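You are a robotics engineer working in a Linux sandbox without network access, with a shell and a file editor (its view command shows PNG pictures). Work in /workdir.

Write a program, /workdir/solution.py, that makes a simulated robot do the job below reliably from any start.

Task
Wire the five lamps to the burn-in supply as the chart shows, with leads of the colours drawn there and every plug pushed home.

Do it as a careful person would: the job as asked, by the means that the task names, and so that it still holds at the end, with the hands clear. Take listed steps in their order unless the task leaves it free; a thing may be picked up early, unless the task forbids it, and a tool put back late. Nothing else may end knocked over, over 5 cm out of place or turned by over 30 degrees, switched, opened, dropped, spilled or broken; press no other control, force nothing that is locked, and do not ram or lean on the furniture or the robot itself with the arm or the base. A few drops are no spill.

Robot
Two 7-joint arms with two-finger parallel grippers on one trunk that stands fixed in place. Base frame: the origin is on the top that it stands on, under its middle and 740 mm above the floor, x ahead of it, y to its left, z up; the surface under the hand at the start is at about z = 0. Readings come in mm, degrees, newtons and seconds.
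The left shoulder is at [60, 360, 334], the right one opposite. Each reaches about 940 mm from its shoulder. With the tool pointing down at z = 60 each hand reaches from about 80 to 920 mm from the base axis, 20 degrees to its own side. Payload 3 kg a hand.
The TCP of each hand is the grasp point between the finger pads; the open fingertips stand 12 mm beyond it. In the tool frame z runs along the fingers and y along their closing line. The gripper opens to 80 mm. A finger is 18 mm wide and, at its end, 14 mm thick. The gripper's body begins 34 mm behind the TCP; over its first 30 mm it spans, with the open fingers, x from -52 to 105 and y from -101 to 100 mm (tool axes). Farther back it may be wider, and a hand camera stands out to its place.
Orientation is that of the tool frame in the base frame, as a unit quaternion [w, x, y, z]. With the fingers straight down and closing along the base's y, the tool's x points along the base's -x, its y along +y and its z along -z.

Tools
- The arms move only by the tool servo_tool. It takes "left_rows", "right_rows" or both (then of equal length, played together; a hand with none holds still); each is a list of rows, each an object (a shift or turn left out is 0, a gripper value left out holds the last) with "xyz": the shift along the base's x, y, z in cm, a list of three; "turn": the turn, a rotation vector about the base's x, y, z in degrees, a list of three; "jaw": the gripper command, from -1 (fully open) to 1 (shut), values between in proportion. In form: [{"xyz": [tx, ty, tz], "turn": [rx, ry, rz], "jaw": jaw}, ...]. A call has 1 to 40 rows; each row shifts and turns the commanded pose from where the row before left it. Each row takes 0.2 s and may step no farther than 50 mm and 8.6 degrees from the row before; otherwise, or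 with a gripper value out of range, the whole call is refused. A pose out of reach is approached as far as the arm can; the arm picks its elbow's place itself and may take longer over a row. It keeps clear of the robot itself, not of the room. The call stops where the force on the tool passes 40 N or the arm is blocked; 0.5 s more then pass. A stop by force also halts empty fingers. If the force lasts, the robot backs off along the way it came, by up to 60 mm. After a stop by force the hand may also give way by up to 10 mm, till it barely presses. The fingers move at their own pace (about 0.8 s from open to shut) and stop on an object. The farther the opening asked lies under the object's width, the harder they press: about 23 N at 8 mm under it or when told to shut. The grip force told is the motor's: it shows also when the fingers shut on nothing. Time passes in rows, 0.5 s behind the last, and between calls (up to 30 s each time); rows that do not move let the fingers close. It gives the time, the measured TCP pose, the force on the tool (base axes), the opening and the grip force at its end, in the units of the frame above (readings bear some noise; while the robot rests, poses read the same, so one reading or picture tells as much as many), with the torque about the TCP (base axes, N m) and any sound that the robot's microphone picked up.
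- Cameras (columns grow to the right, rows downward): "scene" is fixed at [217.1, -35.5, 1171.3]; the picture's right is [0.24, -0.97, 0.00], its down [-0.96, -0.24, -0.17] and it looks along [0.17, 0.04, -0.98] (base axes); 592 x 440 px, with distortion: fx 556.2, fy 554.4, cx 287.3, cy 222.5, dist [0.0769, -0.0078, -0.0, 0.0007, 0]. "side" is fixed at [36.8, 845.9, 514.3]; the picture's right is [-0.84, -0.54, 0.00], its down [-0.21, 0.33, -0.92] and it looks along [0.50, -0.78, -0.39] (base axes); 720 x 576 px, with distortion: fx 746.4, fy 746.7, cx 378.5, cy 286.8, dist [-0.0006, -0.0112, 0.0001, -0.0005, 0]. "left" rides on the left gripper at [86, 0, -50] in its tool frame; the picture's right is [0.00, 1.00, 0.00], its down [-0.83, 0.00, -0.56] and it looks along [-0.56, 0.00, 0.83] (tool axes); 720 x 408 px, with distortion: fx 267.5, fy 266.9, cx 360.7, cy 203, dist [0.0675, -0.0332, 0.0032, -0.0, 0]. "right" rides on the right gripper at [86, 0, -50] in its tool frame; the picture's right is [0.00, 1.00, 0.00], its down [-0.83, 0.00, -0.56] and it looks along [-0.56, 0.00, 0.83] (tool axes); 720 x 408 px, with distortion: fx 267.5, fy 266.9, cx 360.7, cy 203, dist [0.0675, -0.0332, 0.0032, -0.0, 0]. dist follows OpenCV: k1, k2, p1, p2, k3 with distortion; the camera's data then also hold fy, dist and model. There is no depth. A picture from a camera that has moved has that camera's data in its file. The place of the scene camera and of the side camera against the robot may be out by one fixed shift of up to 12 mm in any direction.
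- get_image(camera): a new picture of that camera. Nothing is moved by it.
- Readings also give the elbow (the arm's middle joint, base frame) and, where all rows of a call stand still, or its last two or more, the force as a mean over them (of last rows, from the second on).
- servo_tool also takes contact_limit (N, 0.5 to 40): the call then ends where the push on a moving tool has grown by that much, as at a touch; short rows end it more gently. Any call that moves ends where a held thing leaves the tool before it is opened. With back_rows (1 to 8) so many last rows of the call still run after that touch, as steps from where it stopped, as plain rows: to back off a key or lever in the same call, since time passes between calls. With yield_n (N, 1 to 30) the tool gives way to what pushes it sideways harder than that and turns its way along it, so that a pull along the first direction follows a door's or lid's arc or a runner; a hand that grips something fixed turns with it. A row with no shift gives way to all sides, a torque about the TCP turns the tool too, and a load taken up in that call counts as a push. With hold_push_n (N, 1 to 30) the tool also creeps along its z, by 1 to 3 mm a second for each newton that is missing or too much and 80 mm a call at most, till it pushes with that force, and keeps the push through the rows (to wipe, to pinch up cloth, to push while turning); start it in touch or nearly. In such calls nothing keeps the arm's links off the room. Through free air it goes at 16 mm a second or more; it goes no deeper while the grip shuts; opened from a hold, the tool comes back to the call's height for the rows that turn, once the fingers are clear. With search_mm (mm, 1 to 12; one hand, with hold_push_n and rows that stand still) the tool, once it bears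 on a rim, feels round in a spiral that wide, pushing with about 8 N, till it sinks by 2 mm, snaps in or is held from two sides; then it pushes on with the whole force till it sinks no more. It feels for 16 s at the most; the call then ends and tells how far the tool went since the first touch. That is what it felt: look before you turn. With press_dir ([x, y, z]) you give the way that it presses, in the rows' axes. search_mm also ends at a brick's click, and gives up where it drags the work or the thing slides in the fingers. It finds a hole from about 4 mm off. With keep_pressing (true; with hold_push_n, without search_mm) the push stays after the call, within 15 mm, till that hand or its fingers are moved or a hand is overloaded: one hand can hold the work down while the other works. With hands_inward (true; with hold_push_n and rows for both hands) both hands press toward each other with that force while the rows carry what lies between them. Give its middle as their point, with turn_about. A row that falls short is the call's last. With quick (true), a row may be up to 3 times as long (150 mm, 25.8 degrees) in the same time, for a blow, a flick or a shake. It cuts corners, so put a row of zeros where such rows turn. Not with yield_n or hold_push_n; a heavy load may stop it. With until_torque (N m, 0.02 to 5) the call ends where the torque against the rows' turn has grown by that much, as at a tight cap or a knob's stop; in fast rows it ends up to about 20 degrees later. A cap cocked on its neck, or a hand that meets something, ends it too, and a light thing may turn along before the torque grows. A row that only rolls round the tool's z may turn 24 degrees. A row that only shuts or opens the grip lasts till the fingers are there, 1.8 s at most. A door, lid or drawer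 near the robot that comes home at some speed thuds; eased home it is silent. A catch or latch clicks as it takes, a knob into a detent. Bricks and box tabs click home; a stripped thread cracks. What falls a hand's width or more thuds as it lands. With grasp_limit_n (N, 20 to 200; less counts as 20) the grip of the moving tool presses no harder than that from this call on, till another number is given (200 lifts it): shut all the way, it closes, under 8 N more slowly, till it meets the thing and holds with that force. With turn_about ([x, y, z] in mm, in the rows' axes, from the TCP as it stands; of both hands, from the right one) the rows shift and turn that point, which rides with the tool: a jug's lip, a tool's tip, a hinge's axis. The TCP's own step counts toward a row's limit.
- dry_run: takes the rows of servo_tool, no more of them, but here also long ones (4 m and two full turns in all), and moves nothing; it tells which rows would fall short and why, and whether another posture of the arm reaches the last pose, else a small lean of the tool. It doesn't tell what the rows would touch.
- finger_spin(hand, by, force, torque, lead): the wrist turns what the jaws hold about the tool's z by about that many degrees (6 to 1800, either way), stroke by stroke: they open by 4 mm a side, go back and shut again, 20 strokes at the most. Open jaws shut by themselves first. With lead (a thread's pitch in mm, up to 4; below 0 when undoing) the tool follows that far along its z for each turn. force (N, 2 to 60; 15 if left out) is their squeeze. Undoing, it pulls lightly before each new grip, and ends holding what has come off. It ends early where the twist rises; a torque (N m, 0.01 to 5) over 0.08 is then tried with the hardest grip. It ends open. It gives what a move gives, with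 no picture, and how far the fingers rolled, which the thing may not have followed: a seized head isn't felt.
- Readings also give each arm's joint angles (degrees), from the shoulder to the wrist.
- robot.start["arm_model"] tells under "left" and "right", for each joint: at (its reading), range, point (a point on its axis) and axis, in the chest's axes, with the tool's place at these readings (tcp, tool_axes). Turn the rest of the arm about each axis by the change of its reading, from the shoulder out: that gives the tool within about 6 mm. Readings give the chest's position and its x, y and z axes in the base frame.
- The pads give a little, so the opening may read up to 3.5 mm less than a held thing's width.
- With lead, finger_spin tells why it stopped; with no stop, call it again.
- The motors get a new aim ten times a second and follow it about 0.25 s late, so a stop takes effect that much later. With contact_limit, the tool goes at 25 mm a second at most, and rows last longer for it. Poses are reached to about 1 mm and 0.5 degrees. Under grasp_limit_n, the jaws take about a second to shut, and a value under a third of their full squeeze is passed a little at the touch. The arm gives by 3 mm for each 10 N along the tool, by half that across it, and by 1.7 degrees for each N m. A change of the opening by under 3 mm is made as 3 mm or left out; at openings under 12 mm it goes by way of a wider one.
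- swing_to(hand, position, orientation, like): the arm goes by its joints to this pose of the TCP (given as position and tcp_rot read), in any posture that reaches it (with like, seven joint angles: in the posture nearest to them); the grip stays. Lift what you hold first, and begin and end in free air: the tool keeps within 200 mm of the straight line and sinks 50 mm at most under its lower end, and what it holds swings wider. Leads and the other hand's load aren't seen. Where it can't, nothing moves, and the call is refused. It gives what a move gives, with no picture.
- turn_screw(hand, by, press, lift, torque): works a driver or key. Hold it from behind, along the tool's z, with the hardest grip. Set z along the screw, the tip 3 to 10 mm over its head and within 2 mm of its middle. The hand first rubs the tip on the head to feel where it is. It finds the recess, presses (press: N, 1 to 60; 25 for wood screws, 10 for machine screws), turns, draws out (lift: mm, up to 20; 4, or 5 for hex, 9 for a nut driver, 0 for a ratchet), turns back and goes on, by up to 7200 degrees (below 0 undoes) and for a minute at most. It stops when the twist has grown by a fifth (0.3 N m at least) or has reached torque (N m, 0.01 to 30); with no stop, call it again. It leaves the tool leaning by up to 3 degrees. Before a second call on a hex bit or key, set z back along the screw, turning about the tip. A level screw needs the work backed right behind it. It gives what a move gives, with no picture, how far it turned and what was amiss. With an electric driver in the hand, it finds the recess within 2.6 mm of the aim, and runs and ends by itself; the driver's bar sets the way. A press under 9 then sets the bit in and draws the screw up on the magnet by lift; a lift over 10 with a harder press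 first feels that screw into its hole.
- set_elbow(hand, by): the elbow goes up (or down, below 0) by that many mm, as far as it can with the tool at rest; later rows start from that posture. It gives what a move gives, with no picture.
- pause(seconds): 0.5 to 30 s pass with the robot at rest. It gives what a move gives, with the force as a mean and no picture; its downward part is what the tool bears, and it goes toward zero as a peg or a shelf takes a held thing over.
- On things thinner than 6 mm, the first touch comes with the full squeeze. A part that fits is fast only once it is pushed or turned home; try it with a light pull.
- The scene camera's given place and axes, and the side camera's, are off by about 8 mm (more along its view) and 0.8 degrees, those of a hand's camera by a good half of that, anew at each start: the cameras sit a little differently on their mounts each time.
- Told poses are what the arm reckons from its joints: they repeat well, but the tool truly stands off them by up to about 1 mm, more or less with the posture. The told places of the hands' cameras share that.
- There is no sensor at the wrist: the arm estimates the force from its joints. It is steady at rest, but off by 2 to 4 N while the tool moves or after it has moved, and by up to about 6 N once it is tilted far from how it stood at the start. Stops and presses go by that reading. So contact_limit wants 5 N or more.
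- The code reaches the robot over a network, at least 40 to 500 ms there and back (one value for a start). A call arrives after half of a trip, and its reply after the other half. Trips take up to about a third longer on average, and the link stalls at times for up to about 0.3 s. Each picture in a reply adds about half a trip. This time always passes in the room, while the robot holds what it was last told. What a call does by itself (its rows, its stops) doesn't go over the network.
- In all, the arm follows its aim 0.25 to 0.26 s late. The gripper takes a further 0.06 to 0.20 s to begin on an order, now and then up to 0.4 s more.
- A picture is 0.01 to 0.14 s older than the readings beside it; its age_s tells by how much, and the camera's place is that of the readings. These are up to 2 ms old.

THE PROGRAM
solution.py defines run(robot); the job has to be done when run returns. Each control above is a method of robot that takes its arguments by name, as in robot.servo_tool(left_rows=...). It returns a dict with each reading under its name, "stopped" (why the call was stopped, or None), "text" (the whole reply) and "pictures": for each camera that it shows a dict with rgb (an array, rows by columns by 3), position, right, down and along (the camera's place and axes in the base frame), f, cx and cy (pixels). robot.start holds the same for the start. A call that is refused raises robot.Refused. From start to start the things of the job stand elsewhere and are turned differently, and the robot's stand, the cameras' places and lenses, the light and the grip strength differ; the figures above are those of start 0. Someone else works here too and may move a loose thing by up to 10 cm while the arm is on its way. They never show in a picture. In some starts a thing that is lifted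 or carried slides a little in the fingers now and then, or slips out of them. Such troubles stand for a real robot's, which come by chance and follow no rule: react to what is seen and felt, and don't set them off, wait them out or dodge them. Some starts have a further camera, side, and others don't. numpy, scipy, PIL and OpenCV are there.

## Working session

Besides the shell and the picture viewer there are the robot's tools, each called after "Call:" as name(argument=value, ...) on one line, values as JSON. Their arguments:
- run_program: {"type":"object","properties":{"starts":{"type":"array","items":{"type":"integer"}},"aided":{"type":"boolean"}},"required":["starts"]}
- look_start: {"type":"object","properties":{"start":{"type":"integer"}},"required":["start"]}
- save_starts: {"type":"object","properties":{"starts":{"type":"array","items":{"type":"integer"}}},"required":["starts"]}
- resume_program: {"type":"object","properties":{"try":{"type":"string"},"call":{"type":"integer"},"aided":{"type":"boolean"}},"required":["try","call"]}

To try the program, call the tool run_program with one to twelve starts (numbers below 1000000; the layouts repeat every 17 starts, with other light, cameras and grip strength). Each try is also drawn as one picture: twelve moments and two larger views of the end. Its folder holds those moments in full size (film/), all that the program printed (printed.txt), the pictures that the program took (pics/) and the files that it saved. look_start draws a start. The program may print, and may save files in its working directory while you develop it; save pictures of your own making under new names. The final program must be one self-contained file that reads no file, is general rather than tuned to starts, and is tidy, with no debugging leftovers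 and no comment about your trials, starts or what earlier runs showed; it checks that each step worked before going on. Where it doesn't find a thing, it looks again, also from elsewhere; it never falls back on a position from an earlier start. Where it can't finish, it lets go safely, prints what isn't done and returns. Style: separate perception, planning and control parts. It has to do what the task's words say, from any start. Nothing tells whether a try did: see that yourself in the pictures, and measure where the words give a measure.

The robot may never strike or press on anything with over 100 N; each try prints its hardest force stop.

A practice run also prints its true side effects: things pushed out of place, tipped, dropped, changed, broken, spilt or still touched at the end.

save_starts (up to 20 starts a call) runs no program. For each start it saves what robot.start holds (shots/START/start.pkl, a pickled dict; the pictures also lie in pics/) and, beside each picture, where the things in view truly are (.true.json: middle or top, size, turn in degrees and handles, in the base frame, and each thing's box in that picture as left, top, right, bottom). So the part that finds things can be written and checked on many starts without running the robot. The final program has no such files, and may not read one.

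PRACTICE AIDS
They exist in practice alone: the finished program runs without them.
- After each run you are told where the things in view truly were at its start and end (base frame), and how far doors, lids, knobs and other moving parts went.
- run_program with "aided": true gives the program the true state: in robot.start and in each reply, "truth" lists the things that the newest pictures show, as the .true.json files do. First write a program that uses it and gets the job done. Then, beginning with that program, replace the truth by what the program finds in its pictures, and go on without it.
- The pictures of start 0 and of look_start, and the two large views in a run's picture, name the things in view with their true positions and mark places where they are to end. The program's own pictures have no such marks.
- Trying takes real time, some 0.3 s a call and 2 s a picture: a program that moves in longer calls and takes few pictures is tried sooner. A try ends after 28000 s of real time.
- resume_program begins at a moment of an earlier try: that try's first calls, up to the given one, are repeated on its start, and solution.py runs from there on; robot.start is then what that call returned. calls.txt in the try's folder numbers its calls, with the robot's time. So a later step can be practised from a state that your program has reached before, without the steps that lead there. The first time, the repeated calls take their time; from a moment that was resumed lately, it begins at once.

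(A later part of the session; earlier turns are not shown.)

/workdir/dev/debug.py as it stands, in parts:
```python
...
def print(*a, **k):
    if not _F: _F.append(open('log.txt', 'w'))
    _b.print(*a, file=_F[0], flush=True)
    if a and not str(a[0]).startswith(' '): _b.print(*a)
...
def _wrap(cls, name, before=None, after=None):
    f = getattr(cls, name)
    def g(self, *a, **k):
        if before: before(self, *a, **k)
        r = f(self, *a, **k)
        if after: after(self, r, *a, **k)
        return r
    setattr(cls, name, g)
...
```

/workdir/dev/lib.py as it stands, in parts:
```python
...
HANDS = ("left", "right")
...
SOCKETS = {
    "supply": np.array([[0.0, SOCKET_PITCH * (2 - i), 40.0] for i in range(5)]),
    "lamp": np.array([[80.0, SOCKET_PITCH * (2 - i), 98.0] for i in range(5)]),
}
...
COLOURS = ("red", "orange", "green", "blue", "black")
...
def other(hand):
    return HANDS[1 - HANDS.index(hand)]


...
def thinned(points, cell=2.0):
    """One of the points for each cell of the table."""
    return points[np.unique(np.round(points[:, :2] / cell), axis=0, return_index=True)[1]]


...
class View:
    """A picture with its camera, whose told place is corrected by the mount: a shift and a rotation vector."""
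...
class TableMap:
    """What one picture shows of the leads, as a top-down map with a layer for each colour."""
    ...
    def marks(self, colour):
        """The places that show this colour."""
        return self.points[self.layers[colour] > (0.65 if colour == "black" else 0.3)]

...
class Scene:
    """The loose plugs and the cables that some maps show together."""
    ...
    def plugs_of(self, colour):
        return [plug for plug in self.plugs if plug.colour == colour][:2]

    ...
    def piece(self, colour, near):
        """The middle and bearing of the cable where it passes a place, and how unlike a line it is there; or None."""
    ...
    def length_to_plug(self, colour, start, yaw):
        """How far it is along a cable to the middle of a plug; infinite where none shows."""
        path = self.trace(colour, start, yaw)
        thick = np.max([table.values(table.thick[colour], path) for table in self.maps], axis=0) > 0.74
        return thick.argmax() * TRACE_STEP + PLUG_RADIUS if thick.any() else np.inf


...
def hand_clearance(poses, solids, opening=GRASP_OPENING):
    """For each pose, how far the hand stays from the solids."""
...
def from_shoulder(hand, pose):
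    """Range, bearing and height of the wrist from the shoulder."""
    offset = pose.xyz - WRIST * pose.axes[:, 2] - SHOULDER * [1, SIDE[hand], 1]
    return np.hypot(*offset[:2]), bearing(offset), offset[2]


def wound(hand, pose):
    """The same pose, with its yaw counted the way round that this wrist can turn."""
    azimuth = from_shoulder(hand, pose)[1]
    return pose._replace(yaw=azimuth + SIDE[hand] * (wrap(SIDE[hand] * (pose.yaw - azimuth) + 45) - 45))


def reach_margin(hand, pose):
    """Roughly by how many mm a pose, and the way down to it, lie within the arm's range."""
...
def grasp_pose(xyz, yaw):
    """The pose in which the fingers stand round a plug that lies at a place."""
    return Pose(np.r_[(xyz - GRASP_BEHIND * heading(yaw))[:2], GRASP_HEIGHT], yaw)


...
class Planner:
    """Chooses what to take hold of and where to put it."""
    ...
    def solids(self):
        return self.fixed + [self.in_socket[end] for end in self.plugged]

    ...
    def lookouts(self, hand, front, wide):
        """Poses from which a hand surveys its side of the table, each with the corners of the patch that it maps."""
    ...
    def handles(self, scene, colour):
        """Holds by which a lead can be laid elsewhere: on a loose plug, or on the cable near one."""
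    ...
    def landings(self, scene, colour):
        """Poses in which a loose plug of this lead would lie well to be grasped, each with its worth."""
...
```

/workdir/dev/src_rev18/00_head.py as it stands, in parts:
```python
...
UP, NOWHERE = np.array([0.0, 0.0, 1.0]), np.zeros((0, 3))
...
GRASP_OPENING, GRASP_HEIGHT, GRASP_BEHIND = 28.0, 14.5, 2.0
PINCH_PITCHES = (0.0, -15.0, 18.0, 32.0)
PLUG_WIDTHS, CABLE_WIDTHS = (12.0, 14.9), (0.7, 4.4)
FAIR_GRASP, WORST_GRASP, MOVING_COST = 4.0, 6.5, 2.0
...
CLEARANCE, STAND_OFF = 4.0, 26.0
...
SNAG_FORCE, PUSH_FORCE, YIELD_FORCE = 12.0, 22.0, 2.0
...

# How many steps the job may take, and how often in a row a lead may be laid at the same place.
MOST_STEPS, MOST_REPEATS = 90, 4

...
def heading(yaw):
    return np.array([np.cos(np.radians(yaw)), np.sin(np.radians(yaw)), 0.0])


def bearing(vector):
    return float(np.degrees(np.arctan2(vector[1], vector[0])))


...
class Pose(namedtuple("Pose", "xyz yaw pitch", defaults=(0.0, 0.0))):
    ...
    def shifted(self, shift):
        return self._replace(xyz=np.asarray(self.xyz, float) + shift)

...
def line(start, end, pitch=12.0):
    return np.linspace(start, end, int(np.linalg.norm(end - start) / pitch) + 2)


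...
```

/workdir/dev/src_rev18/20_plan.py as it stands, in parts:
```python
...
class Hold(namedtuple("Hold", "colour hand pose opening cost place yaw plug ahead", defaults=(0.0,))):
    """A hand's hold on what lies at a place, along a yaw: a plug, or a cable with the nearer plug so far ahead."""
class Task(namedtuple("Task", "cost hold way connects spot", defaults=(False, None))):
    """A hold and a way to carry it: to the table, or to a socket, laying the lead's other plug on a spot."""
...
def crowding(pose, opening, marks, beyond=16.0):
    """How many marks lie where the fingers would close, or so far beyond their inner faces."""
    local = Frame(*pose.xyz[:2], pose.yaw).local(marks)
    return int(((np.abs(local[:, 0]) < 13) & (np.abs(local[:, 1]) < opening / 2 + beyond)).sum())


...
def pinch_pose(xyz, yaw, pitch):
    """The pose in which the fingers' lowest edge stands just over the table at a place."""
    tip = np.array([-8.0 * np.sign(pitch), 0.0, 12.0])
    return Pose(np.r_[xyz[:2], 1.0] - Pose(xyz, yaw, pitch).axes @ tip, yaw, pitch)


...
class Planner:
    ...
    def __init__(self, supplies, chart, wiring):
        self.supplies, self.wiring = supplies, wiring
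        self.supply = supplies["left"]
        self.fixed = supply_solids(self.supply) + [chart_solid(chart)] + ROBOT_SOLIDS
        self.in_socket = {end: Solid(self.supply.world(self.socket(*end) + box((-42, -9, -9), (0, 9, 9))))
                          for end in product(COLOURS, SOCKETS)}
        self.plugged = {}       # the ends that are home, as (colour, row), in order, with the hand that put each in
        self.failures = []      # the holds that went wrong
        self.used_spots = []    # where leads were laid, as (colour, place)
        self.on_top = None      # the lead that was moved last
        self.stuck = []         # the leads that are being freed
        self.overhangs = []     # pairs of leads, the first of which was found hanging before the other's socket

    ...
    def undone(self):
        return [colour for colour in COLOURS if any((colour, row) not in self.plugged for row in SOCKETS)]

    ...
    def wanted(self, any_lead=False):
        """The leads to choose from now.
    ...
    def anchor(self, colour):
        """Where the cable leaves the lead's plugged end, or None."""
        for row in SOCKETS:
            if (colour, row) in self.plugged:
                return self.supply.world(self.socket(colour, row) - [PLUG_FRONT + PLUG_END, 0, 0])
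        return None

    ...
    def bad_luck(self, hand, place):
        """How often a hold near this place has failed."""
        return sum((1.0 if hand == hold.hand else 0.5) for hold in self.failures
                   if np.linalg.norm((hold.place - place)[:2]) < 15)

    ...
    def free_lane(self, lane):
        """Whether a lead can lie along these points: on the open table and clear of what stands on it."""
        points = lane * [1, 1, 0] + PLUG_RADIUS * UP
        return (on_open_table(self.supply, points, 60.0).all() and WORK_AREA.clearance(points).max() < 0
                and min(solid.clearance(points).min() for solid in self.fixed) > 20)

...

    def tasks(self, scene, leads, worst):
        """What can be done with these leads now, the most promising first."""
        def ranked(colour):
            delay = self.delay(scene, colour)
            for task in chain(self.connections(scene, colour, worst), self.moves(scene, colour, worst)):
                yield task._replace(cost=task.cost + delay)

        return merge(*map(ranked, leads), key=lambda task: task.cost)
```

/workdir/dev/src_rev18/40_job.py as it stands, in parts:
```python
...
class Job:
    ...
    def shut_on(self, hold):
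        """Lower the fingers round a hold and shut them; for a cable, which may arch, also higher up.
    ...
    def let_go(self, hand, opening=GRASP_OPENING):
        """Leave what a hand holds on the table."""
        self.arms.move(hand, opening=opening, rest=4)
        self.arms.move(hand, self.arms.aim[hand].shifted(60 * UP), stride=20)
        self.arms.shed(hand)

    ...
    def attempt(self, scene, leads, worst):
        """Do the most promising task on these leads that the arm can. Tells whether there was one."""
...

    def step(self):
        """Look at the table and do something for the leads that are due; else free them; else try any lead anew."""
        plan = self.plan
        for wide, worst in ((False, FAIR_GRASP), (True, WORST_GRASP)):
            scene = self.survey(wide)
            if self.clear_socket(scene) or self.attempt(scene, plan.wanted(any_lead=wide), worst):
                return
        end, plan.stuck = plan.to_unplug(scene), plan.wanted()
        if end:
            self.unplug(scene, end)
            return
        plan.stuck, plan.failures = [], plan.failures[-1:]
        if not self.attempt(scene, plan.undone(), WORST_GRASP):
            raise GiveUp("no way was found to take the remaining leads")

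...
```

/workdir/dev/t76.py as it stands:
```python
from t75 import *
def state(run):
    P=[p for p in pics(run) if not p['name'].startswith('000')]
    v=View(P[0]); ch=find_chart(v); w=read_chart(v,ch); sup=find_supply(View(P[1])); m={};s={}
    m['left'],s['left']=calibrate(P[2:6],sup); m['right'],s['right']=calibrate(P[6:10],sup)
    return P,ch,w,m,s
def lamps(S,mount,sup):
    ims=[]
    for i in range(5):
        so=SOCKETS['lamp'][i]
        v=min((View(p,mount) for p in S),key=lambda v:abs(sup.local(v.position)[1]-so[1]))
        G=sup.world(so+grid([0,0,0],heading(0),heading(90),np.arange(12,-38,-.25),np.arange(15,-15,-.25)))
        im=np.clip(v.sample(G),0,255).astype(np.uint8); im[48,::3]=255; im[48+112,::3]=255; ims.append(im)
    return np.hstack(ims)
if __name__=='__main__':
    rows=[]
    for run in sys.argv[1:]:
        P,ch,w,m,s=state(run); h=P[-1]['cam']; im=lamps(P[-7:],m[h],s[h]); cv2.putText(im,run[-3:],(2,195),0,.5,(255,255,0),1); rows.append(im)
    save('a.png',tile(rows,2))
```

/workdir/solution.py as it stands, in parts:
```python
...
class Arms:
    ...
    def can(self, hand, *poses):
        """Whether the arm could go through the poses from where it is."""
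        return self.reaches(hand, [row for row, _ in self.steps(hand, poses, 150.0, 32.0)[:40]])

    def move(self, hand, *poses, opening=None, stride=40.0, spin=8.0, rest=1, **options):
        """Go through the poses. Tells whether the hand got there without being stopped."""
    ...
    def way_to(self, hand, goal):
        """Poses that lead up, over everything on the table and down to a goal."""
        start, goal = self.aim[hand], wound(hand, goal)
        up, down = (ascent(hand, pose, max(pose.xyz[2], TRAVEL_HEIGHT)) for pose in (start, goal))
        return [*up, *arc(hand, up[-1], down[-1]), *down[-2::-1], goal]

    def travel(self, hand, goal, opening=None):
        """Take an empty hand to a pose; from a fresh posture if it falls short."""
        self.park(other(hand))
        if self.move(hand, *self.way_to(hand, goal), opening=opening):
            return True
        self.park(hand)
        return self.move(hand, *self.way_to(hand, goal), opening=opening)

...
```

View /workdir/v/b.png

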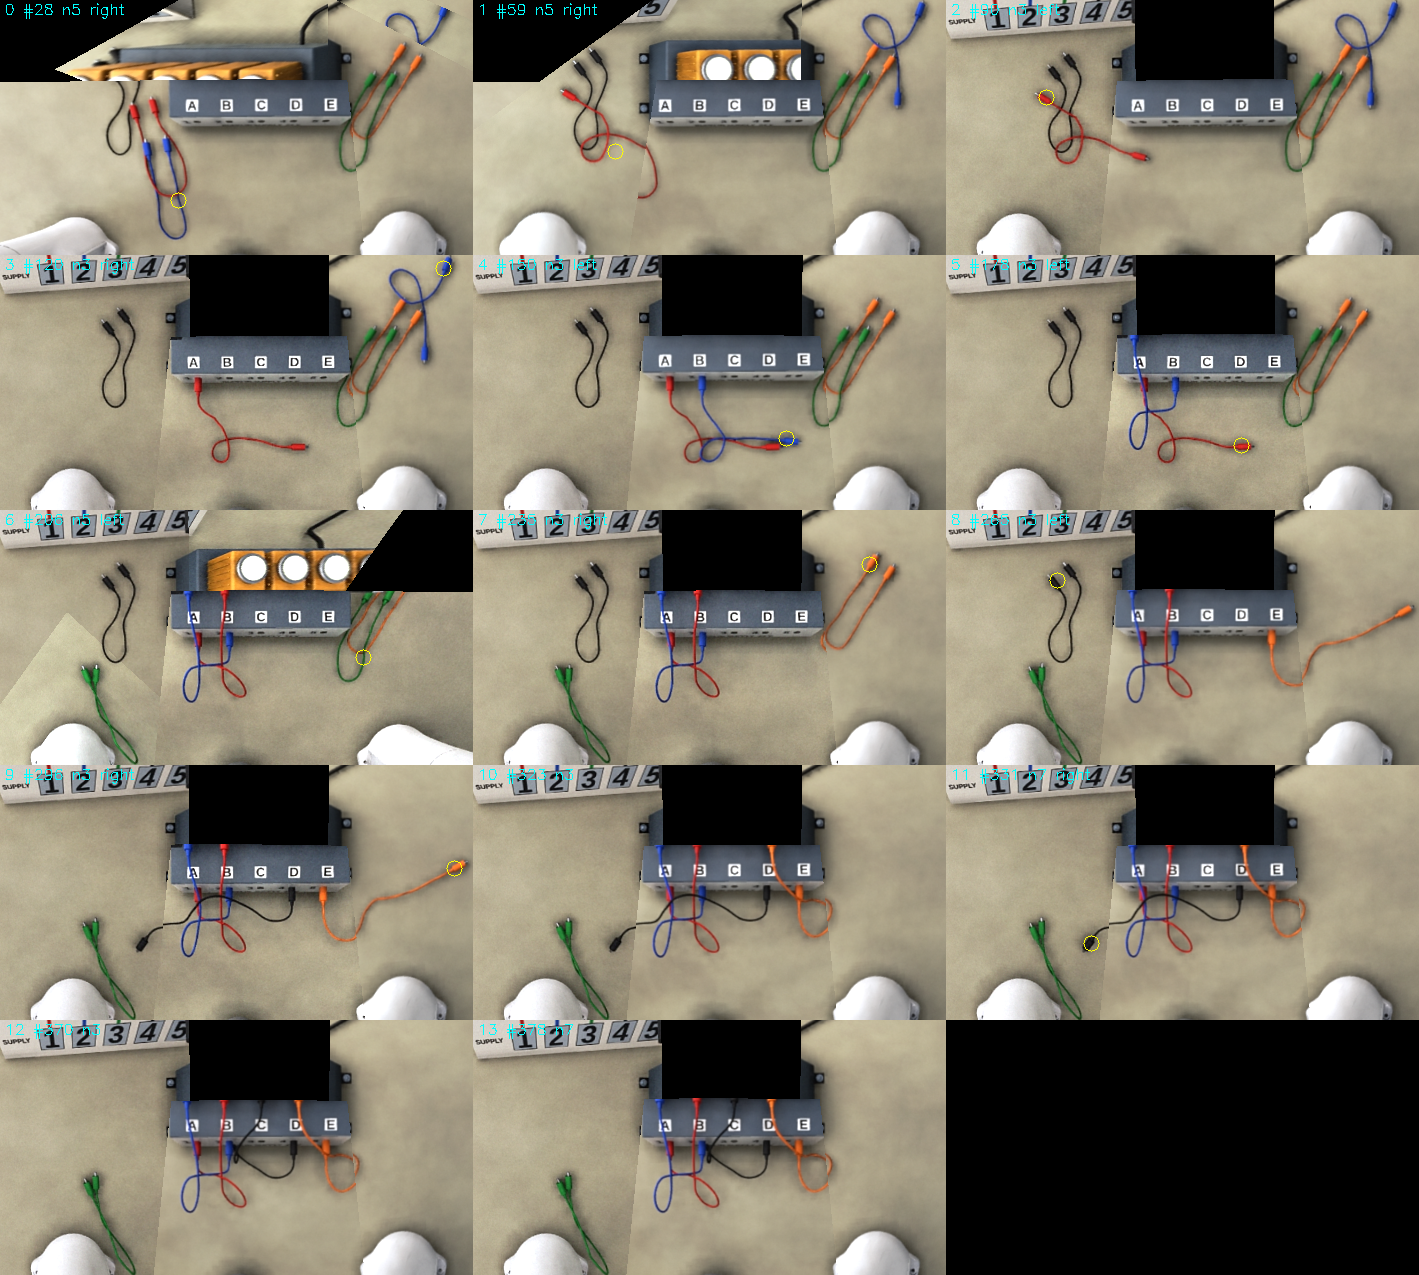

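```bash
cd /workdir/dev; cat t75.py | head -30; cat ../src/14_scene.py; sed -n 110,199p ../src/00_head.py; cat build.sh; ls | grep -v '^t[0-9]' | tr '\n' ' '
```

```text
from lib import *; from shots import *; import json,glob,sys
def pics(run):
    out=[]
    for f in sorted(glob.glob(f'/workdir/runs/{run}/pics/*.json'),key=lambda f:int(f.split('/')[-1].split('_')[0])):
        d=json.load(open(f)); d['rgb']=cv2.imread(f[:-4]+'png')[...,::-1].copy(); d['cam']=f.split('_')[-1][:-5]; d['name']=f.split('/')[-1]; out.append(d)
    return out
if __name__=='__main__':
    P=pics(sys.argv[1]); print([p['name'] for p in P[:14]], P[0].keys())
def on_open_table(supply, points, margin=0.0):
    """Which of the points lie on the table, short of what is stored along its back."""
    x, y, _ = supply.local(points).T
    return (x < TABLE_BEHIND_SUPPLY) & (np.abs(y) < TABLE_HALF_WIDTH - margin)


class Scene:
    """The loose plugs and the cables that some maps show together."""

    def __init__(self, maps, supply):
        self.maps, self.plugs = maps, []
        for plug in sorted((plug for table in maps for colour in COLOURS for plug in table.plugs(colour)),
                           key=lambda plug: -plug.score):
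            known = any(old.colour == plug.colour and np.linalg.norm(old.xyz - plug.xyz) <= 12 for old in self.plugs)
            if not known and on_open_table(supply, plug.xyz):
                self.plugs.append(plug)
        self.marks = {}
        for colour in COLOURS:
            marks = thinned(np.vstack([table.marks(colour) for table in maps]))
            self.marks[colour] = marks[on_open_table(supply, marks)]
        coloured = cKDTree(np.vstack([self.marks[colour] for colour in COLOURS[:-1]]))
        x, y, _ = supply.local(self.marks["black"]).T
        power_cord = (x > 165) & (y > -450) & (y < 150)
        shadow = coloured.query(self.marks["black"])[0] <= SHADOW_WIDTH
        self.marks["black"] = self.marks["black"][~(power_cord | shadow)]

    def plugs_of(self, colour):
        return [plug for plug in self.plugs if plug.colour == colour][:2]

    def others(self, colour):
        """The marks of all leads but this one."""
        return np.vstack([self.marks[other] for other in COLOURS if other != colour])

    def other_plugs(self, colour):
        """The places of the other leads' plugs, ready for asking how far off they lie."""
        return cKDTree(np.vstack([NOWHERE] + [plug.xyz for plug in self.plugs if plug.colour != colour]))

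    def tree(self, colours):
        """The marks of some leads, ready for asking how far off they lie."""
        return cKDTree(np.vstack([NOWHERE] + [self.marks[colour] for colour in colours]))

    def touches(self, colour, others, gap):
        """Whether a lead comes within a gap of some others."""
        return bool(np.sum(self.tree(others).query(self.marks[colour])[0] < gap) > 3)

    def seen(self, points):
        """Which of the points show in some map."""
        return np.max([table.values(table.seen.astype(np.float32), points) for table in self.maps], axis=0) > 0.5

    def strength(self, colour, points):
        return np.max([table.values(table.soft[colour], points) for table in self.maps], axis=0)

    def trace(self, colour, start, yaw):
        """Points along a cable, TRACE_STEP apart, followed straight on through crossings."""
        bends, ahead = np.arange(-36.0, 37.0, 4.0), np.arange(2.0, 25.0, 2.0)
        weights = np.exp(-ahead / 12) / np.exp(-ahead / 12).sum()
        path = [np.asarray(start, float)]
        while len(path) < CABLE_LENGTH / TRACE_STEP:
            ways = np.array([heading(yaw + bend) for bend in bends])
            support = self.strength(colour, path[-1] + ways[:, None] * ahead[:, None]) @ weights
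            best = (support * (1 - (bends / 70) ** 2)).argmax()
            if support[best] < 0.1:
                break
            yaw += bends[best]
            path.append(path[-1] + TRACE_STEP * ways[best])

    def cable_of(self, plug):
        return self.trace(plug.colour, plug.xyz - PLUG_END * heading(plug.yaw), plug.yaw + 180)

    def piece(self, colour, near):
        """The middle and bearing of the cable where it passes a place, and how unlike a line it is there; or None."""
        marks = self.marks[colour]
        gaps = np.linalg.norm((marks - near)[:, :2], axis=1)
        if not len(marks) or gaps.min() > 25:
            return None
        piece = marks[np.linalg.norm(marks - marks[gaps.argmin()], axis=1) < 12]
        if len(piece) < 8:
            return None
        spread, axes = np.linalg.eigh(np.cov(piece[:, :2].T))
        return piece.mean(axis=0), bearing(axes[:, 1]), spread[0] / spread[1]

    def length_to_plug(self, colour, start, yaw):
        """How far it is along a cable to the middle of a plug; infinite where none shows."""
        path = self.trace(colour, start, yaw)
        thick = np.max([table.values(table.thick[colour], path) for table in self.maps], axis=0) > 0.74
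        return thick.argmax() * TRACE_STEP + PLUG_RADIUS if thick.any() else np.inf


        return (np.asarray(points, float) - self.origin) @ self.axes


class Pose(namedtuple("Pose", "xyz yaw pitch", defaults=(0.0, 0.0))):
    """A hand's pose. With no yaw and pitch, the fingers point down and close along y."""

    @property
    def axes(self):
        return turn("z", self.yaw) @ turn("y", self.pitch) @ FINGERS_DOWN

    def shifted(self, shift):
        return self._replace(xyz=np.asarray(self.xyz, float) + shift)

    def at_height(self, z):
        return self._replace(xyz=np.array([self.xyz[0], self.xyz[1], z]))


def pose_at(x, y, z, yaw=0.0, pitch=0.0):
    return Pose(np.array([x, y, z], float), yaw, pitch)


def lattice(xs, ys, zs):
    return np.array(list(product(xs, ys, zs)), float)


def box(low, high):
    return lattice(*zip(low, high))


def line(start, end, pitch=12.0):
    return np.linspace(start, end, int(np.linalg.norm(end - start) / pitch) + 2)


def grid(origin, u_axis, v_axis, u_values, v_values):
    """Points of a plane; rows run along u, columns along v."""
    return (np.asarray(origin, float) + np.asarray(u_values)[:, None, None] * u_axis
            + np.asarray(v_values)[None, :, None] * v_axis)


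def thinned(points, cell=2.0):
    """One of the points for each cell of the table."""
    return points[np.unique(np.round(points[:, :2] / cell), axis=0, return_index=True)[1]]


class Solid:
    """A convex obstacle."""

    def __init__(self, corners):
        planes = np.unique(ConvexHull(corners).equations.round(5), axis=0).astype(np.float32)
        self.normals, self.offsets = planes[:, :3], planes[:, 3]

    def clearance(self, points):
        return (np.asarray(points, np.float32) @ self.normals.T + self.offsets).max(axis=-1)

    def hides(self, eye, points, margin):
        """Which of the points lie behind the solid, or in it, as seen from the eye."""
        enter, leave = np.zeros(points.shape[:-1]), np.ones(points.shape[:-1])
        for normal, offset in zip(self.normals, self.offsets - margin):
            near, far = eye @ normal + offset, points @ normal + offset
            crossing = near / np.where(far == near, 1e-9, near - far)
            if near > 0:
                enter = np.maximum(enter, np.where(far < near, crossing, 2.0))
            else:
                leave = np.minimum(leave, np.where(far > near, crossing, 1.0))
        return enter <= leave


def supply_solids(supply):
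    parts = [((0, -173, 0), (171, 173, 69)), ((79, -161, 69), (141, 161, 135)),
             ((17, -199, 0), (45, 199, 12)), ((125, -199, 0), (153, 199, 12))]
    return [Solid(supply.world(box(*part))) for part in parts]


def on_chart(along, up):
    """A point of the chart's face, in the chart's frame."""
    along, up = np.broadcast_arrays(along, up)
    return np.stack([up * np.sin(CHART_LEAN), along, up * np.cos(CHART_LEAN)], -1)


def chart_solid(chart):
    sides = np.array([-178.0, 246.0])
    foot, top = on_chart(sides, 0.0), on_chart(sides, 303.0)
    return Solid(chart.world(np.vstack([foot, top, foot + [195, 0, 0]])))


WORK_AREA = Solid(box((-20, -640, 0), (640, 640, 100)))
ROBOT_SOLIDS = [Solid(box((-90, -70, 0), (70, 70, 600)))] + [
    Solid(box((-100, 360 * side - 105, 0), (140, 360 * side + 100, 400))) for side in (1, -1)]


#!/bin/bash
# build.sh [extra files...]
cd /workdir; cat src/*.py "$@" > solution.py; python3 -c "import ast;ast.parse(open('/workdir/solution.py').read())"; cat src/*.py > dev/lib.py
base.py build.sh cal.pkl cam.py debug.py ed.py ends.py final_rev14.py final_rev15.py final_rev16.py final_rev17.py final_rev18.py insp.pkl kin.py lg.sh lib.py lib_old.py lq.sh maps.py mkres.py mkres2.py mkres3.py mm.py mont.py plugs.pkl replay.py shots.py src_rev10a src_rev10b src_rev11 src_rev12 src_rev13 src_rev14 src_rev15 src_rev16 src_rev17 src_rev18 src_rev2 src_rev3 src_rev5 src_rev6 src_rev7 src_rev8 src_rev9a x_collect.py x_confirm.py x_exp.py x_few.py x_film.py x_go.py x_hook.py x_lift.py x_reach.py x_rock.py x_sag.py x_see.py x_shed.py x_slip.py x_state.py x_t.py x_tilt.py x_tow.py 
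```

```bash
cd /workdir/dev; cat > t90.py <<'EOF'
from t76 import *
import pickle
run='079_start419'
P,ch,w,m,s=state(run)
plan=Planner(s,ch,w)
for c in COLOURS:
    if c!='green':
        for r in SOCKETS: plan.plugged[(c,r)]='left'
S=P[-7:]
first=S[0]['cam']
looks=[(h,l) for k,h in enumerate((first,other(first))) for l in plan.lookouts(h,k==0,True)]
maps=[TableMap(View(p,m[h]),lo,hi,1.5,plan.solids()) for p,(h,(pose,lo,hi)) in zip(S,looks)]
scene=Scene(maps,plan.supply)
pickle.dump((ch,w,m,s,S),open('/tmp/s419.pkl','wb'))
if __name__=='__main__':
    print([p['cam'] for p in S], plan.supply.origin)
    print(scene.plugs_of('green')); g=scene.marks['green']; print(len(g),g.min(0),g.max(0))
    for pl in scene.plugs_of('green'):
        for h in HANDS:
            sq=grasp_pose(pl.xyz,pl.yaw); print(h,round(reach_margin(h,wound(h,sq))),np.round(from_shoulder(h,sq)),hand_clearance([sq],plan.solids()))
    for pl in thinned(g,16.):
        pc=scene.piece('green',pl)
        print(np.round(pl),pc and (np.round(pc[0]),round(pc[1]),round(pc[2],2),[scene.length_to_plug('green',pc[0],y) for y in (pc[1],pc[1]+180)]))
    H=plan.handles(scene,'green'); print(len(H)); [print(h) for h in H[:8]]
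    print(len(plan.landings(scene,'green')))
EOF
timeout 200 python t90.py
```

```text
['right', 'right', 'right', 'right', 'left', 'left', 'left'] [328.19490781 -48.93909312   0.        ]
[Plug(colour='green', xyz=array([243.69573752, 306.33186156,   7.        ]), yaw=np.float64(5.224769337234562), score=np.float64(0.7210771487053402)), Plug(colour='green', xyz=array([230.99511401, 321.80431348,   7.        ]), yaw=np.float64(23.438054261640616), score=np.float64(0.6840946610044919))]
667 [ 60.         231.56090688   7.        ] [264.         335.06090688   7.        ]
left -90 [ 190.  -17. -110.] [-4.498825]
right -22 [ 690.   75. -110.] [-4.498825]
left -106 [ 174.  -13. -110.] [-14.336021]
right -32 [ 702.   76. -110.] [-14.336021]
[ 71. 232.   7.] (array([ 72., 234.,   7.]), 175, np.float64(0.06), [inf, inf])
[ 60. 238.   7.] (array([ 64., 236.,   7.]), 146, np.float64(0.04), [inf, inf])
[ 72. 232.   7.] (array([ 72., 234.,   7.]), 178, np.float64(0.06), [inf, inf])
[ 72. 233.   7.] (array([ 72., 234.,   7.]), 178, np.float64(0.08), [inf, inf])
[ 90. 238.   7.] (array([ 90., 239.,   7.]), -152, np.float64(0.03), [inf, inf])
[102. 248.   7.] (array([101., 246.,   7.]), -146, np.float64(0.03), [inf, inf])
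[105. 248.   7.] (array([101., 246.,   7.]), -145, np.float64(0.03), [inf, inf])
[144. 280.   7.] (array([148., 284.,   7.]), -156, np.float64(0.37), [inf, np.float64(91.0)])
[144. 281.   7.] (array([149., 284.,   7.]), -153, np.float64(0.34), [inf, np.float64(85.0)])
[144. 298.   7.] (array([149., 296.,   7.]), 102, np.float64(0.6), [inf, inf])
[154. 284.   7.] (array([153., 287.,   7.]), -153, np.float64(0.14), [inf, np.float64(55.0)])
[155. 296.   7.] (array([156., 294.,   7.]), 177, np.float64(0.7), [inf, np.float64(79.0)])
[169. 290.   7.] (array([167., 294.,   7.]), -160, np.float64(0.3), [inf, np.float64(67.0)])
[168. 296.   7.] (array([168., 296.,   7.]), -160, np.float64(0.33), [inf, np.float64(67.0)])
[184. 296.   7.] (array([183., 300.,   7.]), -166, np.float64(0.25), [inf, np.float64(49.0)])
[202. 299.   7.] (array([201., 304.,   7.]), -172, np.float64(0.26), [inf, np.float64(31.0)])
[207. 314.   7.] (array([209., 310.,   7.]), -150, np.float64(0.29), [np.float64(19.0), np.float64(19.0)])
[216. 304.   7.] (array([216., 307.,   7.]), -175, np.float64(0.4), [np.float64(25.0), np.float64(19.0)])
[216. 313.   7.] (array([217., 312.,   7.]), 55, np.float64(0.68), [np.float64(13.0), inf])
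[225. 329.   7.] (array([228., 325.,   7.]), -152, np.float64(0.25), [np.float64(7.0), np.float64(7.0)])
[232. 299.   7.] (array([233., 304.,   7.]), 173, np.float64(0.24), [np.float64(7.0), np.float64(7.0)])
[234. 314.   7.] (array([234., 314.,   7.]), -135, np.float64(0.96), [np.float64(7.0), np.float64(7.0)])
[234. 329.   7.] (array([235., 327.,   7.]), -158, np.float64(0.49), [np.float64(7.0), np.float64(7.0)])
[249. 299.   7.] (array([249., 304.,   7.]), 178, np.float64(0.33), [np.float64(7.0), np.float64(7.0)])
[249. 314.   7.] (array([249., 313.,   7.]), 139, np.float64(0.74), [np.float64(7.0), np.float64(7.0)])
[249. 329.   7.] (array([245., 327.,   7.]), 104, np.float64(0.54), [np.float64(7.0), np.float64(7.0)])
0
246
```

```bash
cd /workdir; python3 - <<'EOF'
import re
def sub(f,a,b):
    s=open(f).read(); assert s.count(a)==1,(f,a,s.count(a)); open(f,'w').write(s.replace(a,b))
sub('src/00_head.py','PINCH_PITCHES = (0.0, -15.0, 18.0, 32.0)\n','PINCH_PITCHES, HAUL_PITCHES, HAUL_OPENING = (0.0, -15.0, 18.0, 32.0), (-30.0, -15.0, 0.0, 20.0, 35.0, 45.0), 60.0\n')
sub('src/20_plan.py','''    def tasks(self, scene, leads, worst):
''','''    def rough_holds(self, scene, colour):
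        """Holds on whatever of a lead a wide-open, leaning hand gets at, the best first."""
        plugs, solids, others, holds = scene.plugs_of(colour), self.solids(), scene.others(colour), []
        pieces = filter(None, (scene.piece(colour, place) for place in thinned(scene.marks[colour], 16.0)))
        parts = [(plug.xyz, plug.yaw, 0.0) for plug in plugs] + [(xyz, yaw, 1 + 4 * blur) for xyz, yaw, blur in pieces]
        for (place, yaw, cost), hand, skew, pitch in product(parts, HANDS, (0, 20, -20), HAUL_PITCHES):
            for pose in (wound(hand, pinch_pose(place, yaw + skew + back, pitch)) for back in (0, 180)):
                reach = reach_margin(hand, pose)
                if reach > 0 and hand_clearance([pose], solids, HAUL_OPENING)[0] > CLEARANCE:
                    effort = abs(skew) / 20 + abs(pitch) / 50 + max(0, 1 - reach / 40)
                    risk = crowding(pose, HAUL_OPENING, others) / 5 + 3 * self.bad_luck(hand, place)
                    holds.append(Hold(colour, hand, pose, HAUL_OPENING, cost + effort + risk, place, pose.yaw, None))
        return sorted((hold for hold in holds if hold.cost < WORST_GRASP), key=lambda hold: hold.cost)

    def hauls(self, scene, colour):
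        """Tasks that drag a loose lead to where the hands can take it well, the most promising first."""
        def worth(shift):
            ease = self.ease([grasp_pose(spot + shift, bearing(shift)) for spot in spots], HANDS)
            return np.mean(np.minimum(ease, 40) + np.minimum(others.query(spots + shift)[0], 40))

        spots, others = thinned(scene.marks[colour], 40.0), cKDTree(scene.others(colour))
        if self.anchor(colour) is not None or not len(spots):
            return
        shifts = sorted((length * heading(yaw) for length in (120, 170, 220) for yaw in range(0, 360, 20)), key=worth)
        for hold, shift in product(self.rough_holds(scene, colour)[:12], shifts[:-13:-1]):
            way = [hold.pose.shifted(12 * UP + part * shift) for part in np.linspace(0, 1, 5)]
            if (self.free_lane(line(way[2].xyz, way[-1].xyz)) and min(reach_margin(hold.hand, pose) for pose in way) > 0
                    and hand_clearance(way, self.solids(), HAUL_OPENING).min() > 0):
                yield Task(hold.cost, hold, way)

    def tasks(self, scene, leads, worst):
''')
sub('src/40_job.py','''    def step(self):
''','''    def haul(self, scene, leads):
        """Drag one of these leads into the open, for the next look to judge. Tells whether the arm could try that."""
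        for _, hold, way, *_ in islice(chain.from_iterable(self.plan.hauls(scene, lead) for lead in leads), 40):
            if self.arms.can(hold.hand, *self.arms.way_to(hold.hand, hold.pose), *way):
                self.last_hand = hold.hand
                self.plan.hauled.append(hold)
                if self.arms.travel(hold.hand, hold.pose.shifted(65 * UP), opening=hold.opening):
                    self.shut_on(hold)
                    self.arms.move(hold.hand, *way, contact_limit=SNAG_FORCE)
                    self.let_go(hold.hand, opening=hold.opening)
                return True
        return False

    def step(self):
''')
sub('src/40_job.py','''        if not self.attempt(scene, plan.undone(), WORST_GRASP):
''','''        stranded = [lead for lead in plan.wanted() if not plan.handles(scene, lead)]
        if not (self.haul(scene, stranded) or self.attempt(scene, plan.undone(), WORST_GRASP)
                or self.haul(scene, plan.undone())):
''')
sub('src/20_plan.py','''        self.used_spots = []    #''','''        self.hauled = []        # the holds by which leads were dragged into the open
        self.used_spots = []    #''')
sub('src/20_plan.py','''                    risk = crowding(pose, HAUL_OPENING, others) / 5 + 3 * self.bad_luck(hand, place)
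''','''                    tried = sum(np.linalg.norm(old.place - place) < 15 for old in self.hauled)
                    risk = crowding(pose, HAUL_OPENING, others) / 5 + 2 * tried
''')
sub('src/20_plan.py','''        if self.anchor(colour) is not None or not len(spots):
''','''        if self.anchor(colour) is not None or not len(spots) or len(self.hauled) >= MOST_HAULS:
''')
sub('src/00_head.py','''# How many steps the job may take, and how often in a row a lead may be laid at the same place.
MOST_STEPS, MOST_REPEATS = 90, 4''','''# How many steps the job may take, how many of them may drag a lead, and how often in a row one may be laid at a place.
MOST_STEPS, MOST_HAULS, MOST_REPEATS = 90, 8, 4''')
EOF
dev/build.sh; awk 'length>120' solution.py; cd dev; cat > t91.py <<'EOF'
from t90 import *
import time
t=time.time()
for h in plan.rough_holds(scene,'green')[:12]: print(h.hand,np.round(h.pose.xyz),round(h.pose.yaw),h.pose.pitch,round(h.cost,2),round(reach_margin(h.hand,h.pose)))
print(time.time()-t)
for k in islice(plan.hauls(scene,'green'),10): print(k.hold.hand,np.round(k.way[0].xyz),np.round(k.way[-1].xyz),k.way[0].yaw,k.way[0].pitch)
print(time.time()-t)
EOF
timeout 100 python t91.py; cat mkres3.py; cat x_state.py | head -40
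```

```text
right [243. 306.  15.] 185 -30.0 0.69 36
right [240. 306.  15.] 5 20.0 0.89 20
left [247. 307.  15.] 5 45.0 0.9 57
right [244. 306.  15.] 5 35.0 0.98 29
left [244. 306.  15.] 5 35.0 1.03 27
right [239. 306.  15.] 185 -15.0 1.07 9
left [234. 323.  15.] 23 45.0 1.13 31
left [243. 306.  15.] -175 -30.0 1.33 11
right [230. 321.  15.] 203 -30.0 1.58 1
right [243. 307.  15.] 165 -30.0 1.6 48
left [231. 322.  15.] 23 35.0 1.65 2
right [247. 307.  15.] 5 45.0 1.68 9
0.21994233131408691
right [243. 306.  27.] [403. 248.  27.] 185.22476933723456 -30.0
right [243. 306.  27.] [356. 265.  27.] 185.22476933723456 -30.0
right [243. 306.  27.] [335. 229.  27.] 185.22476933723456 -30.0
right [240. 306.  27.] [400. 248.  27.] 5.224769337234548 20.0
right [240. 306.  27.] [353. 265.  27.] 5.224769337234548 20.0
right [240. 306.  27.] [360. 306.  27.] 5.224769337234548 20.0
right [240. 306.  27.] [447. 231.  27.] 5.224769337234548 20.0
right [240. 306.  27.] [332. 229.  27.] 5.224769337234548 20.0
left [247. 307.  27.] [359. 266.  27.] 5.224769337234568 45.0
left [247. 307.  27.] [367. 307.  27.] 5.224769337234568 45.0
0.6132292747497559
# mkres3.py RUN "colour:row:hand,..." : state of a plain run with the given ends in
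from t76 import *
P,ch,w,m,s=state(sys.argv[1]); f=lambda F:(float(F.origin[0]),float(F.origin[1]),float(F.yaw))
pl={tuple(e.split(':')[:2]):e.split(':')[2] for e in sys.argv[2].split(',') if e}
out={0:({h:m[h].tolist() for h in HANDS},{h:f(s[h]) for h in HANDS},f(ch),w,pl)}
t=open('x_state.py').read().split('\n'); t=[f'_STATES = {out!r}' if l.startswith('_STATES') else l for l in t]; open('x_state.py','w').write('\n'.join(t))


_STATES = {0: ({'left': [1.2056167493529442, -1.1901811931728536, 1.128339283174882, -0.14629714045093226, -0.7996409451676473, -0.02557675959840082], 'right': [4.907014691145411, -5.9361952124356545, 2.378725322625139, -0.12663591743341315, -0.6547947607872628, 0.2060930252785506]}, {'left': (380.4156718855723, -50.485858812584446, -0.1824397146015764), 'right': (380.0173143389173, -49.26339205084789, -0.6499457867531707)}, (592.5658451585512, 337.3721302219994, -7.334402229211716), {'red': {'lamp': 1, 'supply': 0}, 'orange': {'lamp': 3, 'supply': 4}, 'green': {'lamp': 4, 'supply': 2}, 'blue': {'lamp': 0, 'supply': 1}, 'black': {'lamp': 2, 'supply': 3}}, {('red', 'supply'): 'left', ('blue', 'supply'): 'left', ('blue', 'lamp'): 'left', ('red', 'lamp'): 'left', ('black', 'supply'): 'left', ('black', 'lamp'): 'left', ('green', 'supply'): 'right', ('green', 'lamp'): 'right', ('orange', 'supply'): 'right', ('orange', 'lamp'): 'right'})}
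def resumed(robot):
    mounts, sups, chart, wiring, plugged = _STATES[min(_STATES, key=lambda t: abs(t - robot.start["clock"]))]
    job = Job(robot)
    job.arms.mounts = {h: np.array(m) for h, m in mounts.items()}
    job.plan = Planner({h: Frame(*s) for h, s in sups.items()}, Frame(*chart), wiring)
    job.plan.plugged = dict(plugged)
    job.last_hand = min(HANDS, key=lambda h: abs(job.arms.position(h)[1]))
    return job
```

```bash
cd /workdir/dev; cat x_go.py; echo ------; cat debug.py | head -70; python mkres3.py 079_start419 red:supply:left,blue:supply:right,blue:lamp:left,red:lamp:left,orange:supply:right,black:supply:left,orange:lamp:right; grep -c . x_state.py
```

```text
def run(robot):
    job = resumed(robot); job.study = lambda: None
    try:
        job.work()
    except (GiveUp, robot.Refused) as trouble:
        print(f"Not done: {trouble}.", job.plan.undone())
    job.withdraw()
------

# ---------------- development hooks ----------------
import pickle as _pickle, time as _time, traceback as _tb
_LOG = []
import builtins as _b
_F = []
def print(*a, **k):
    if not _F: _F.append(open('log.txt', 'w'))
    _b.print(*a, file=_F[0], flush=True)
    if a and not str(a[0]).startswith(' '): _b.print(*a)
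class _Spy:
    def __init__(s, robot):
        s._r = robot; s.start = robot.start; s.Refused = robot.Refused; s.n = 0; s.last = robot.start
    def __getattr__(s, name):
        f = getattr(s._r, name)
        def call(**kw):
            s.n += 1
            try:
                r = f(**kw)
            except s.Refused as e:
                print(f'  #{s.n} {name} REFUSED {e}'); raise
            if name == 'get_image':
                cam = kw['camera']; p = dict(r['pictures'][cam])
                p['png'] = cv2.imencode('.png', p.pop('rgb'))[1]
                _LOG.append(dict(n=s.n, cam=cam, pic=p, truth=r.get('truth'), state={k: v for k, v in s.last.items() if k.startswith(('left', 'right'))}, tag=_TAG[0], by='/'.join([f.name for f in _tb.extract_stack() if f.name != 'g'][-5:-2])))
                print(f'  #{s.n} image {cam} shot{len(_LOG)-1}')
            elif name == 'dry_run':
                print(f'  #{s.n} dry', r['text'][:170].replace('\n', ' | '))
            else:
                s.last = r
                if r['stopped'] and r['stopped'] not in _SEEN: _SEEN.add(r['stopped']); print('  STOPPED', repr(r['stopped']))
                h = kw.get('hand') or ('left' if 'left_rows' in kw else 'right')
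                ex = [l for l in r['text'].split('\n') if not l.startswith(('left_', 'right_', 'chest', 'clock', 'truth', 'left joints', 'right joints'))]
                print(f"  #{s.n} {name[:5]} {h[0]} t={r['clock']:.0f} p={r[h+'_position']} F={r[h+'_contact_force']} w={r[h+'_gripper_width']} j={[round(j) for j in r[h+'_joint angles']]}", *ex)
            return r
        return call
_TAG = [""]; _SEEN = set()
np.set_printoptions(precision=1, suppress=True, legacy="1.25")
_run = run
def run(robot):
    t = _time.time()
    try:
        _run(_Spy(robot))
    finally:
        _pickle.dump(_LOG, open('shots.pkl', 'wb'))
        print('real time', round(_time.time() - t), 'cpu', round(_time.process_time()))

def _wrap(cls, name, before=None, after=None):
    f = getattr(cls, name)
    def g(self, *a, **k):
        if before: before(self, *a, **k)
        r = f(self, *a, **k)
        if after: after(self, r, *a, **k)
        return r
    setattr(cls, name, g)
_SN = [0, 0]
def _pushed(s, r, hold):
    seat = s.plan.seat(hold.hand, hold.colour)
    print("   pushed", hold.colour, hold.hand, np.round(Frame(*seat.xyz[:2], seat.yaw).local(s.arms.position(hold.hand)) - seat.xyz[2] * UP, 1), int(r))
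    if not r: print("FAILED push", hold.colour)
def _scene(s, scene, wide=False):
    print(" scene", [(p.colour, *np.round(p.xyz[:2]).tolist(), round(p.yaw), round(p.score, 2), len(scene.cable_of(p))) for p in scene.plugs])
_wrap(Job, "close_look", after=lambda s, r, *a: print("  close", r))
_wrap(Job, "take", after=lambda s, r, hold, exact: r or print("MISSED", hold.colour))
_wrap(Job, "way_down", after=lambda s, r, *a: print(" landing", r and r[-1]))
_wrap(Job, "lay", after=lambda s, r, hold, way: r or print("FAILED lay", hold.colour))
_wrap(Job, "put_back", before=lambda s, hold, way: print("PUTBACK", hold.colour, s.arms.state["stopped"]))
_wrap(Job, "move_lead", before=lambda s, scene, hold: print(" tow", hold))
_wrap(Job, "connect", before=lambda s, scene, hold, spot: print(" connect", hold, s.plan.next_row(hold.colour), spot))
_wrap(Job, "unplug", before=lambda s, scene, end: print("UNPLUG", end))
9
```

```bash
cd /workdir; cat > dev/x_h.py <<'EOF'
_wrap(Job, "haul", after=lambda s, r, scene, leads: print("HAUL", leads, r, s.plan.hauled[-1:]))
EOF
dev/build.sh dev/x_state.py dev/x_go.py dev/debug.py dev/x_h.py
```

```text
(no output)
```

Call:
resume_program(try="079_start419", call=329)

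```text
start 419: the program ran to its end; ended at 1890 s after 228 calls; force stops 1, the hardest at 40 N; side effects: none; picture: runs/080_start419/film.png
truly, at the start (base frame, mm): red lead middle [257.0, 167.0, 4.0]; red plug middle [360.0, 226.0, 7.0], turned -74.0 degrees; red plug middle [373.0, 184.0, 7.0], turned -74.0 degrees; blue lead middle [168.0, 155.0, 3.0]; blue plug middle [279.0, 199.0, 7.0], turned -79.0 degrees; blue plug middle [288.0, 156.0, 7.0], turned -79.0 degrees; green lead middle [314.0, -265.0, 4.0]; green plug middle [421.0, -290.0, 7.0], turned -123.0 degrees; green plug middle [420.0, -336.0, 7.0], turned -119.0 degrees; black lead middle [355.0, 253.0, 3.0]; black plug middle [448.0, 278.0, 7.0], turned -53.0 degrees; black plug middle [475.0, 243.0, 7.0], turned -53.0 degrees; orange lead middle [372.0, -308.0, 3.0]; orange plug middle [483.0, -355.0, 7.0], turned -124.0 degrees; orange plug middle [458.0, -391.0, 7.0], turned -123.0 degrees; wiring chart middle [636.0, 306.0, 133.0], turned -86.0 degrees
truly, at the end (base frame, mm): red lead middle [265.0, 25.0, 50.0]; red plug middle [316.0, 80.0, 40.0], turned 90.0 degrees; red plug middle [396.0, 15.0, 98.0], turned 90.0 degrees; blue lead middle [265.0, 70.0, 59.0]; blue plug middle [396.0, 80.0, 98.0], turned -90.0 degrees; blue plug middle [316.0, 15.0, 40.0], turned -90.0 degrees; green lead middle [277.0, -145.0, 55.0]; green plug middle [316.0, -50.0, 40.0], turned 161.0 degrees; green plug middle [396.0, -180.0, 98.0], turned 90.0 degrees; black lead middle [303.0, -35.0, 54.0]; black plug middle [316.0, -115.0, 40.0], turned -91.0 degrees; black plug middle [396.0, -50.0, 98.0], turned -90.0 degrees; orange lead middle [290.0, -194.0, 39.0];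 orange plug middle [316.0, -180.0, 40.0], turned -90.0 degrees; orange plug middle [396.0, -115.0, 98.0], turned 90.0 degrees
HAUL ['green'] True [Hold(colour='green', hand='right', pose=Pose(xyz=array([241.9, 306. ,  15.4]), yaw=183.98825162801333, pitch=-30.0), opening=60.0, cost=0.626400191624063, place=array([242.9, 306.1,   7. ]), yaw=183.98825162801333, plug=None, ahead=0.0)]
inspect 0
gaps red:-0.2 blue:-0.0 orange:-0.0 black:-0.4 green:-0.0
done in 5 clock 1885
real time 377 cpu 12
```

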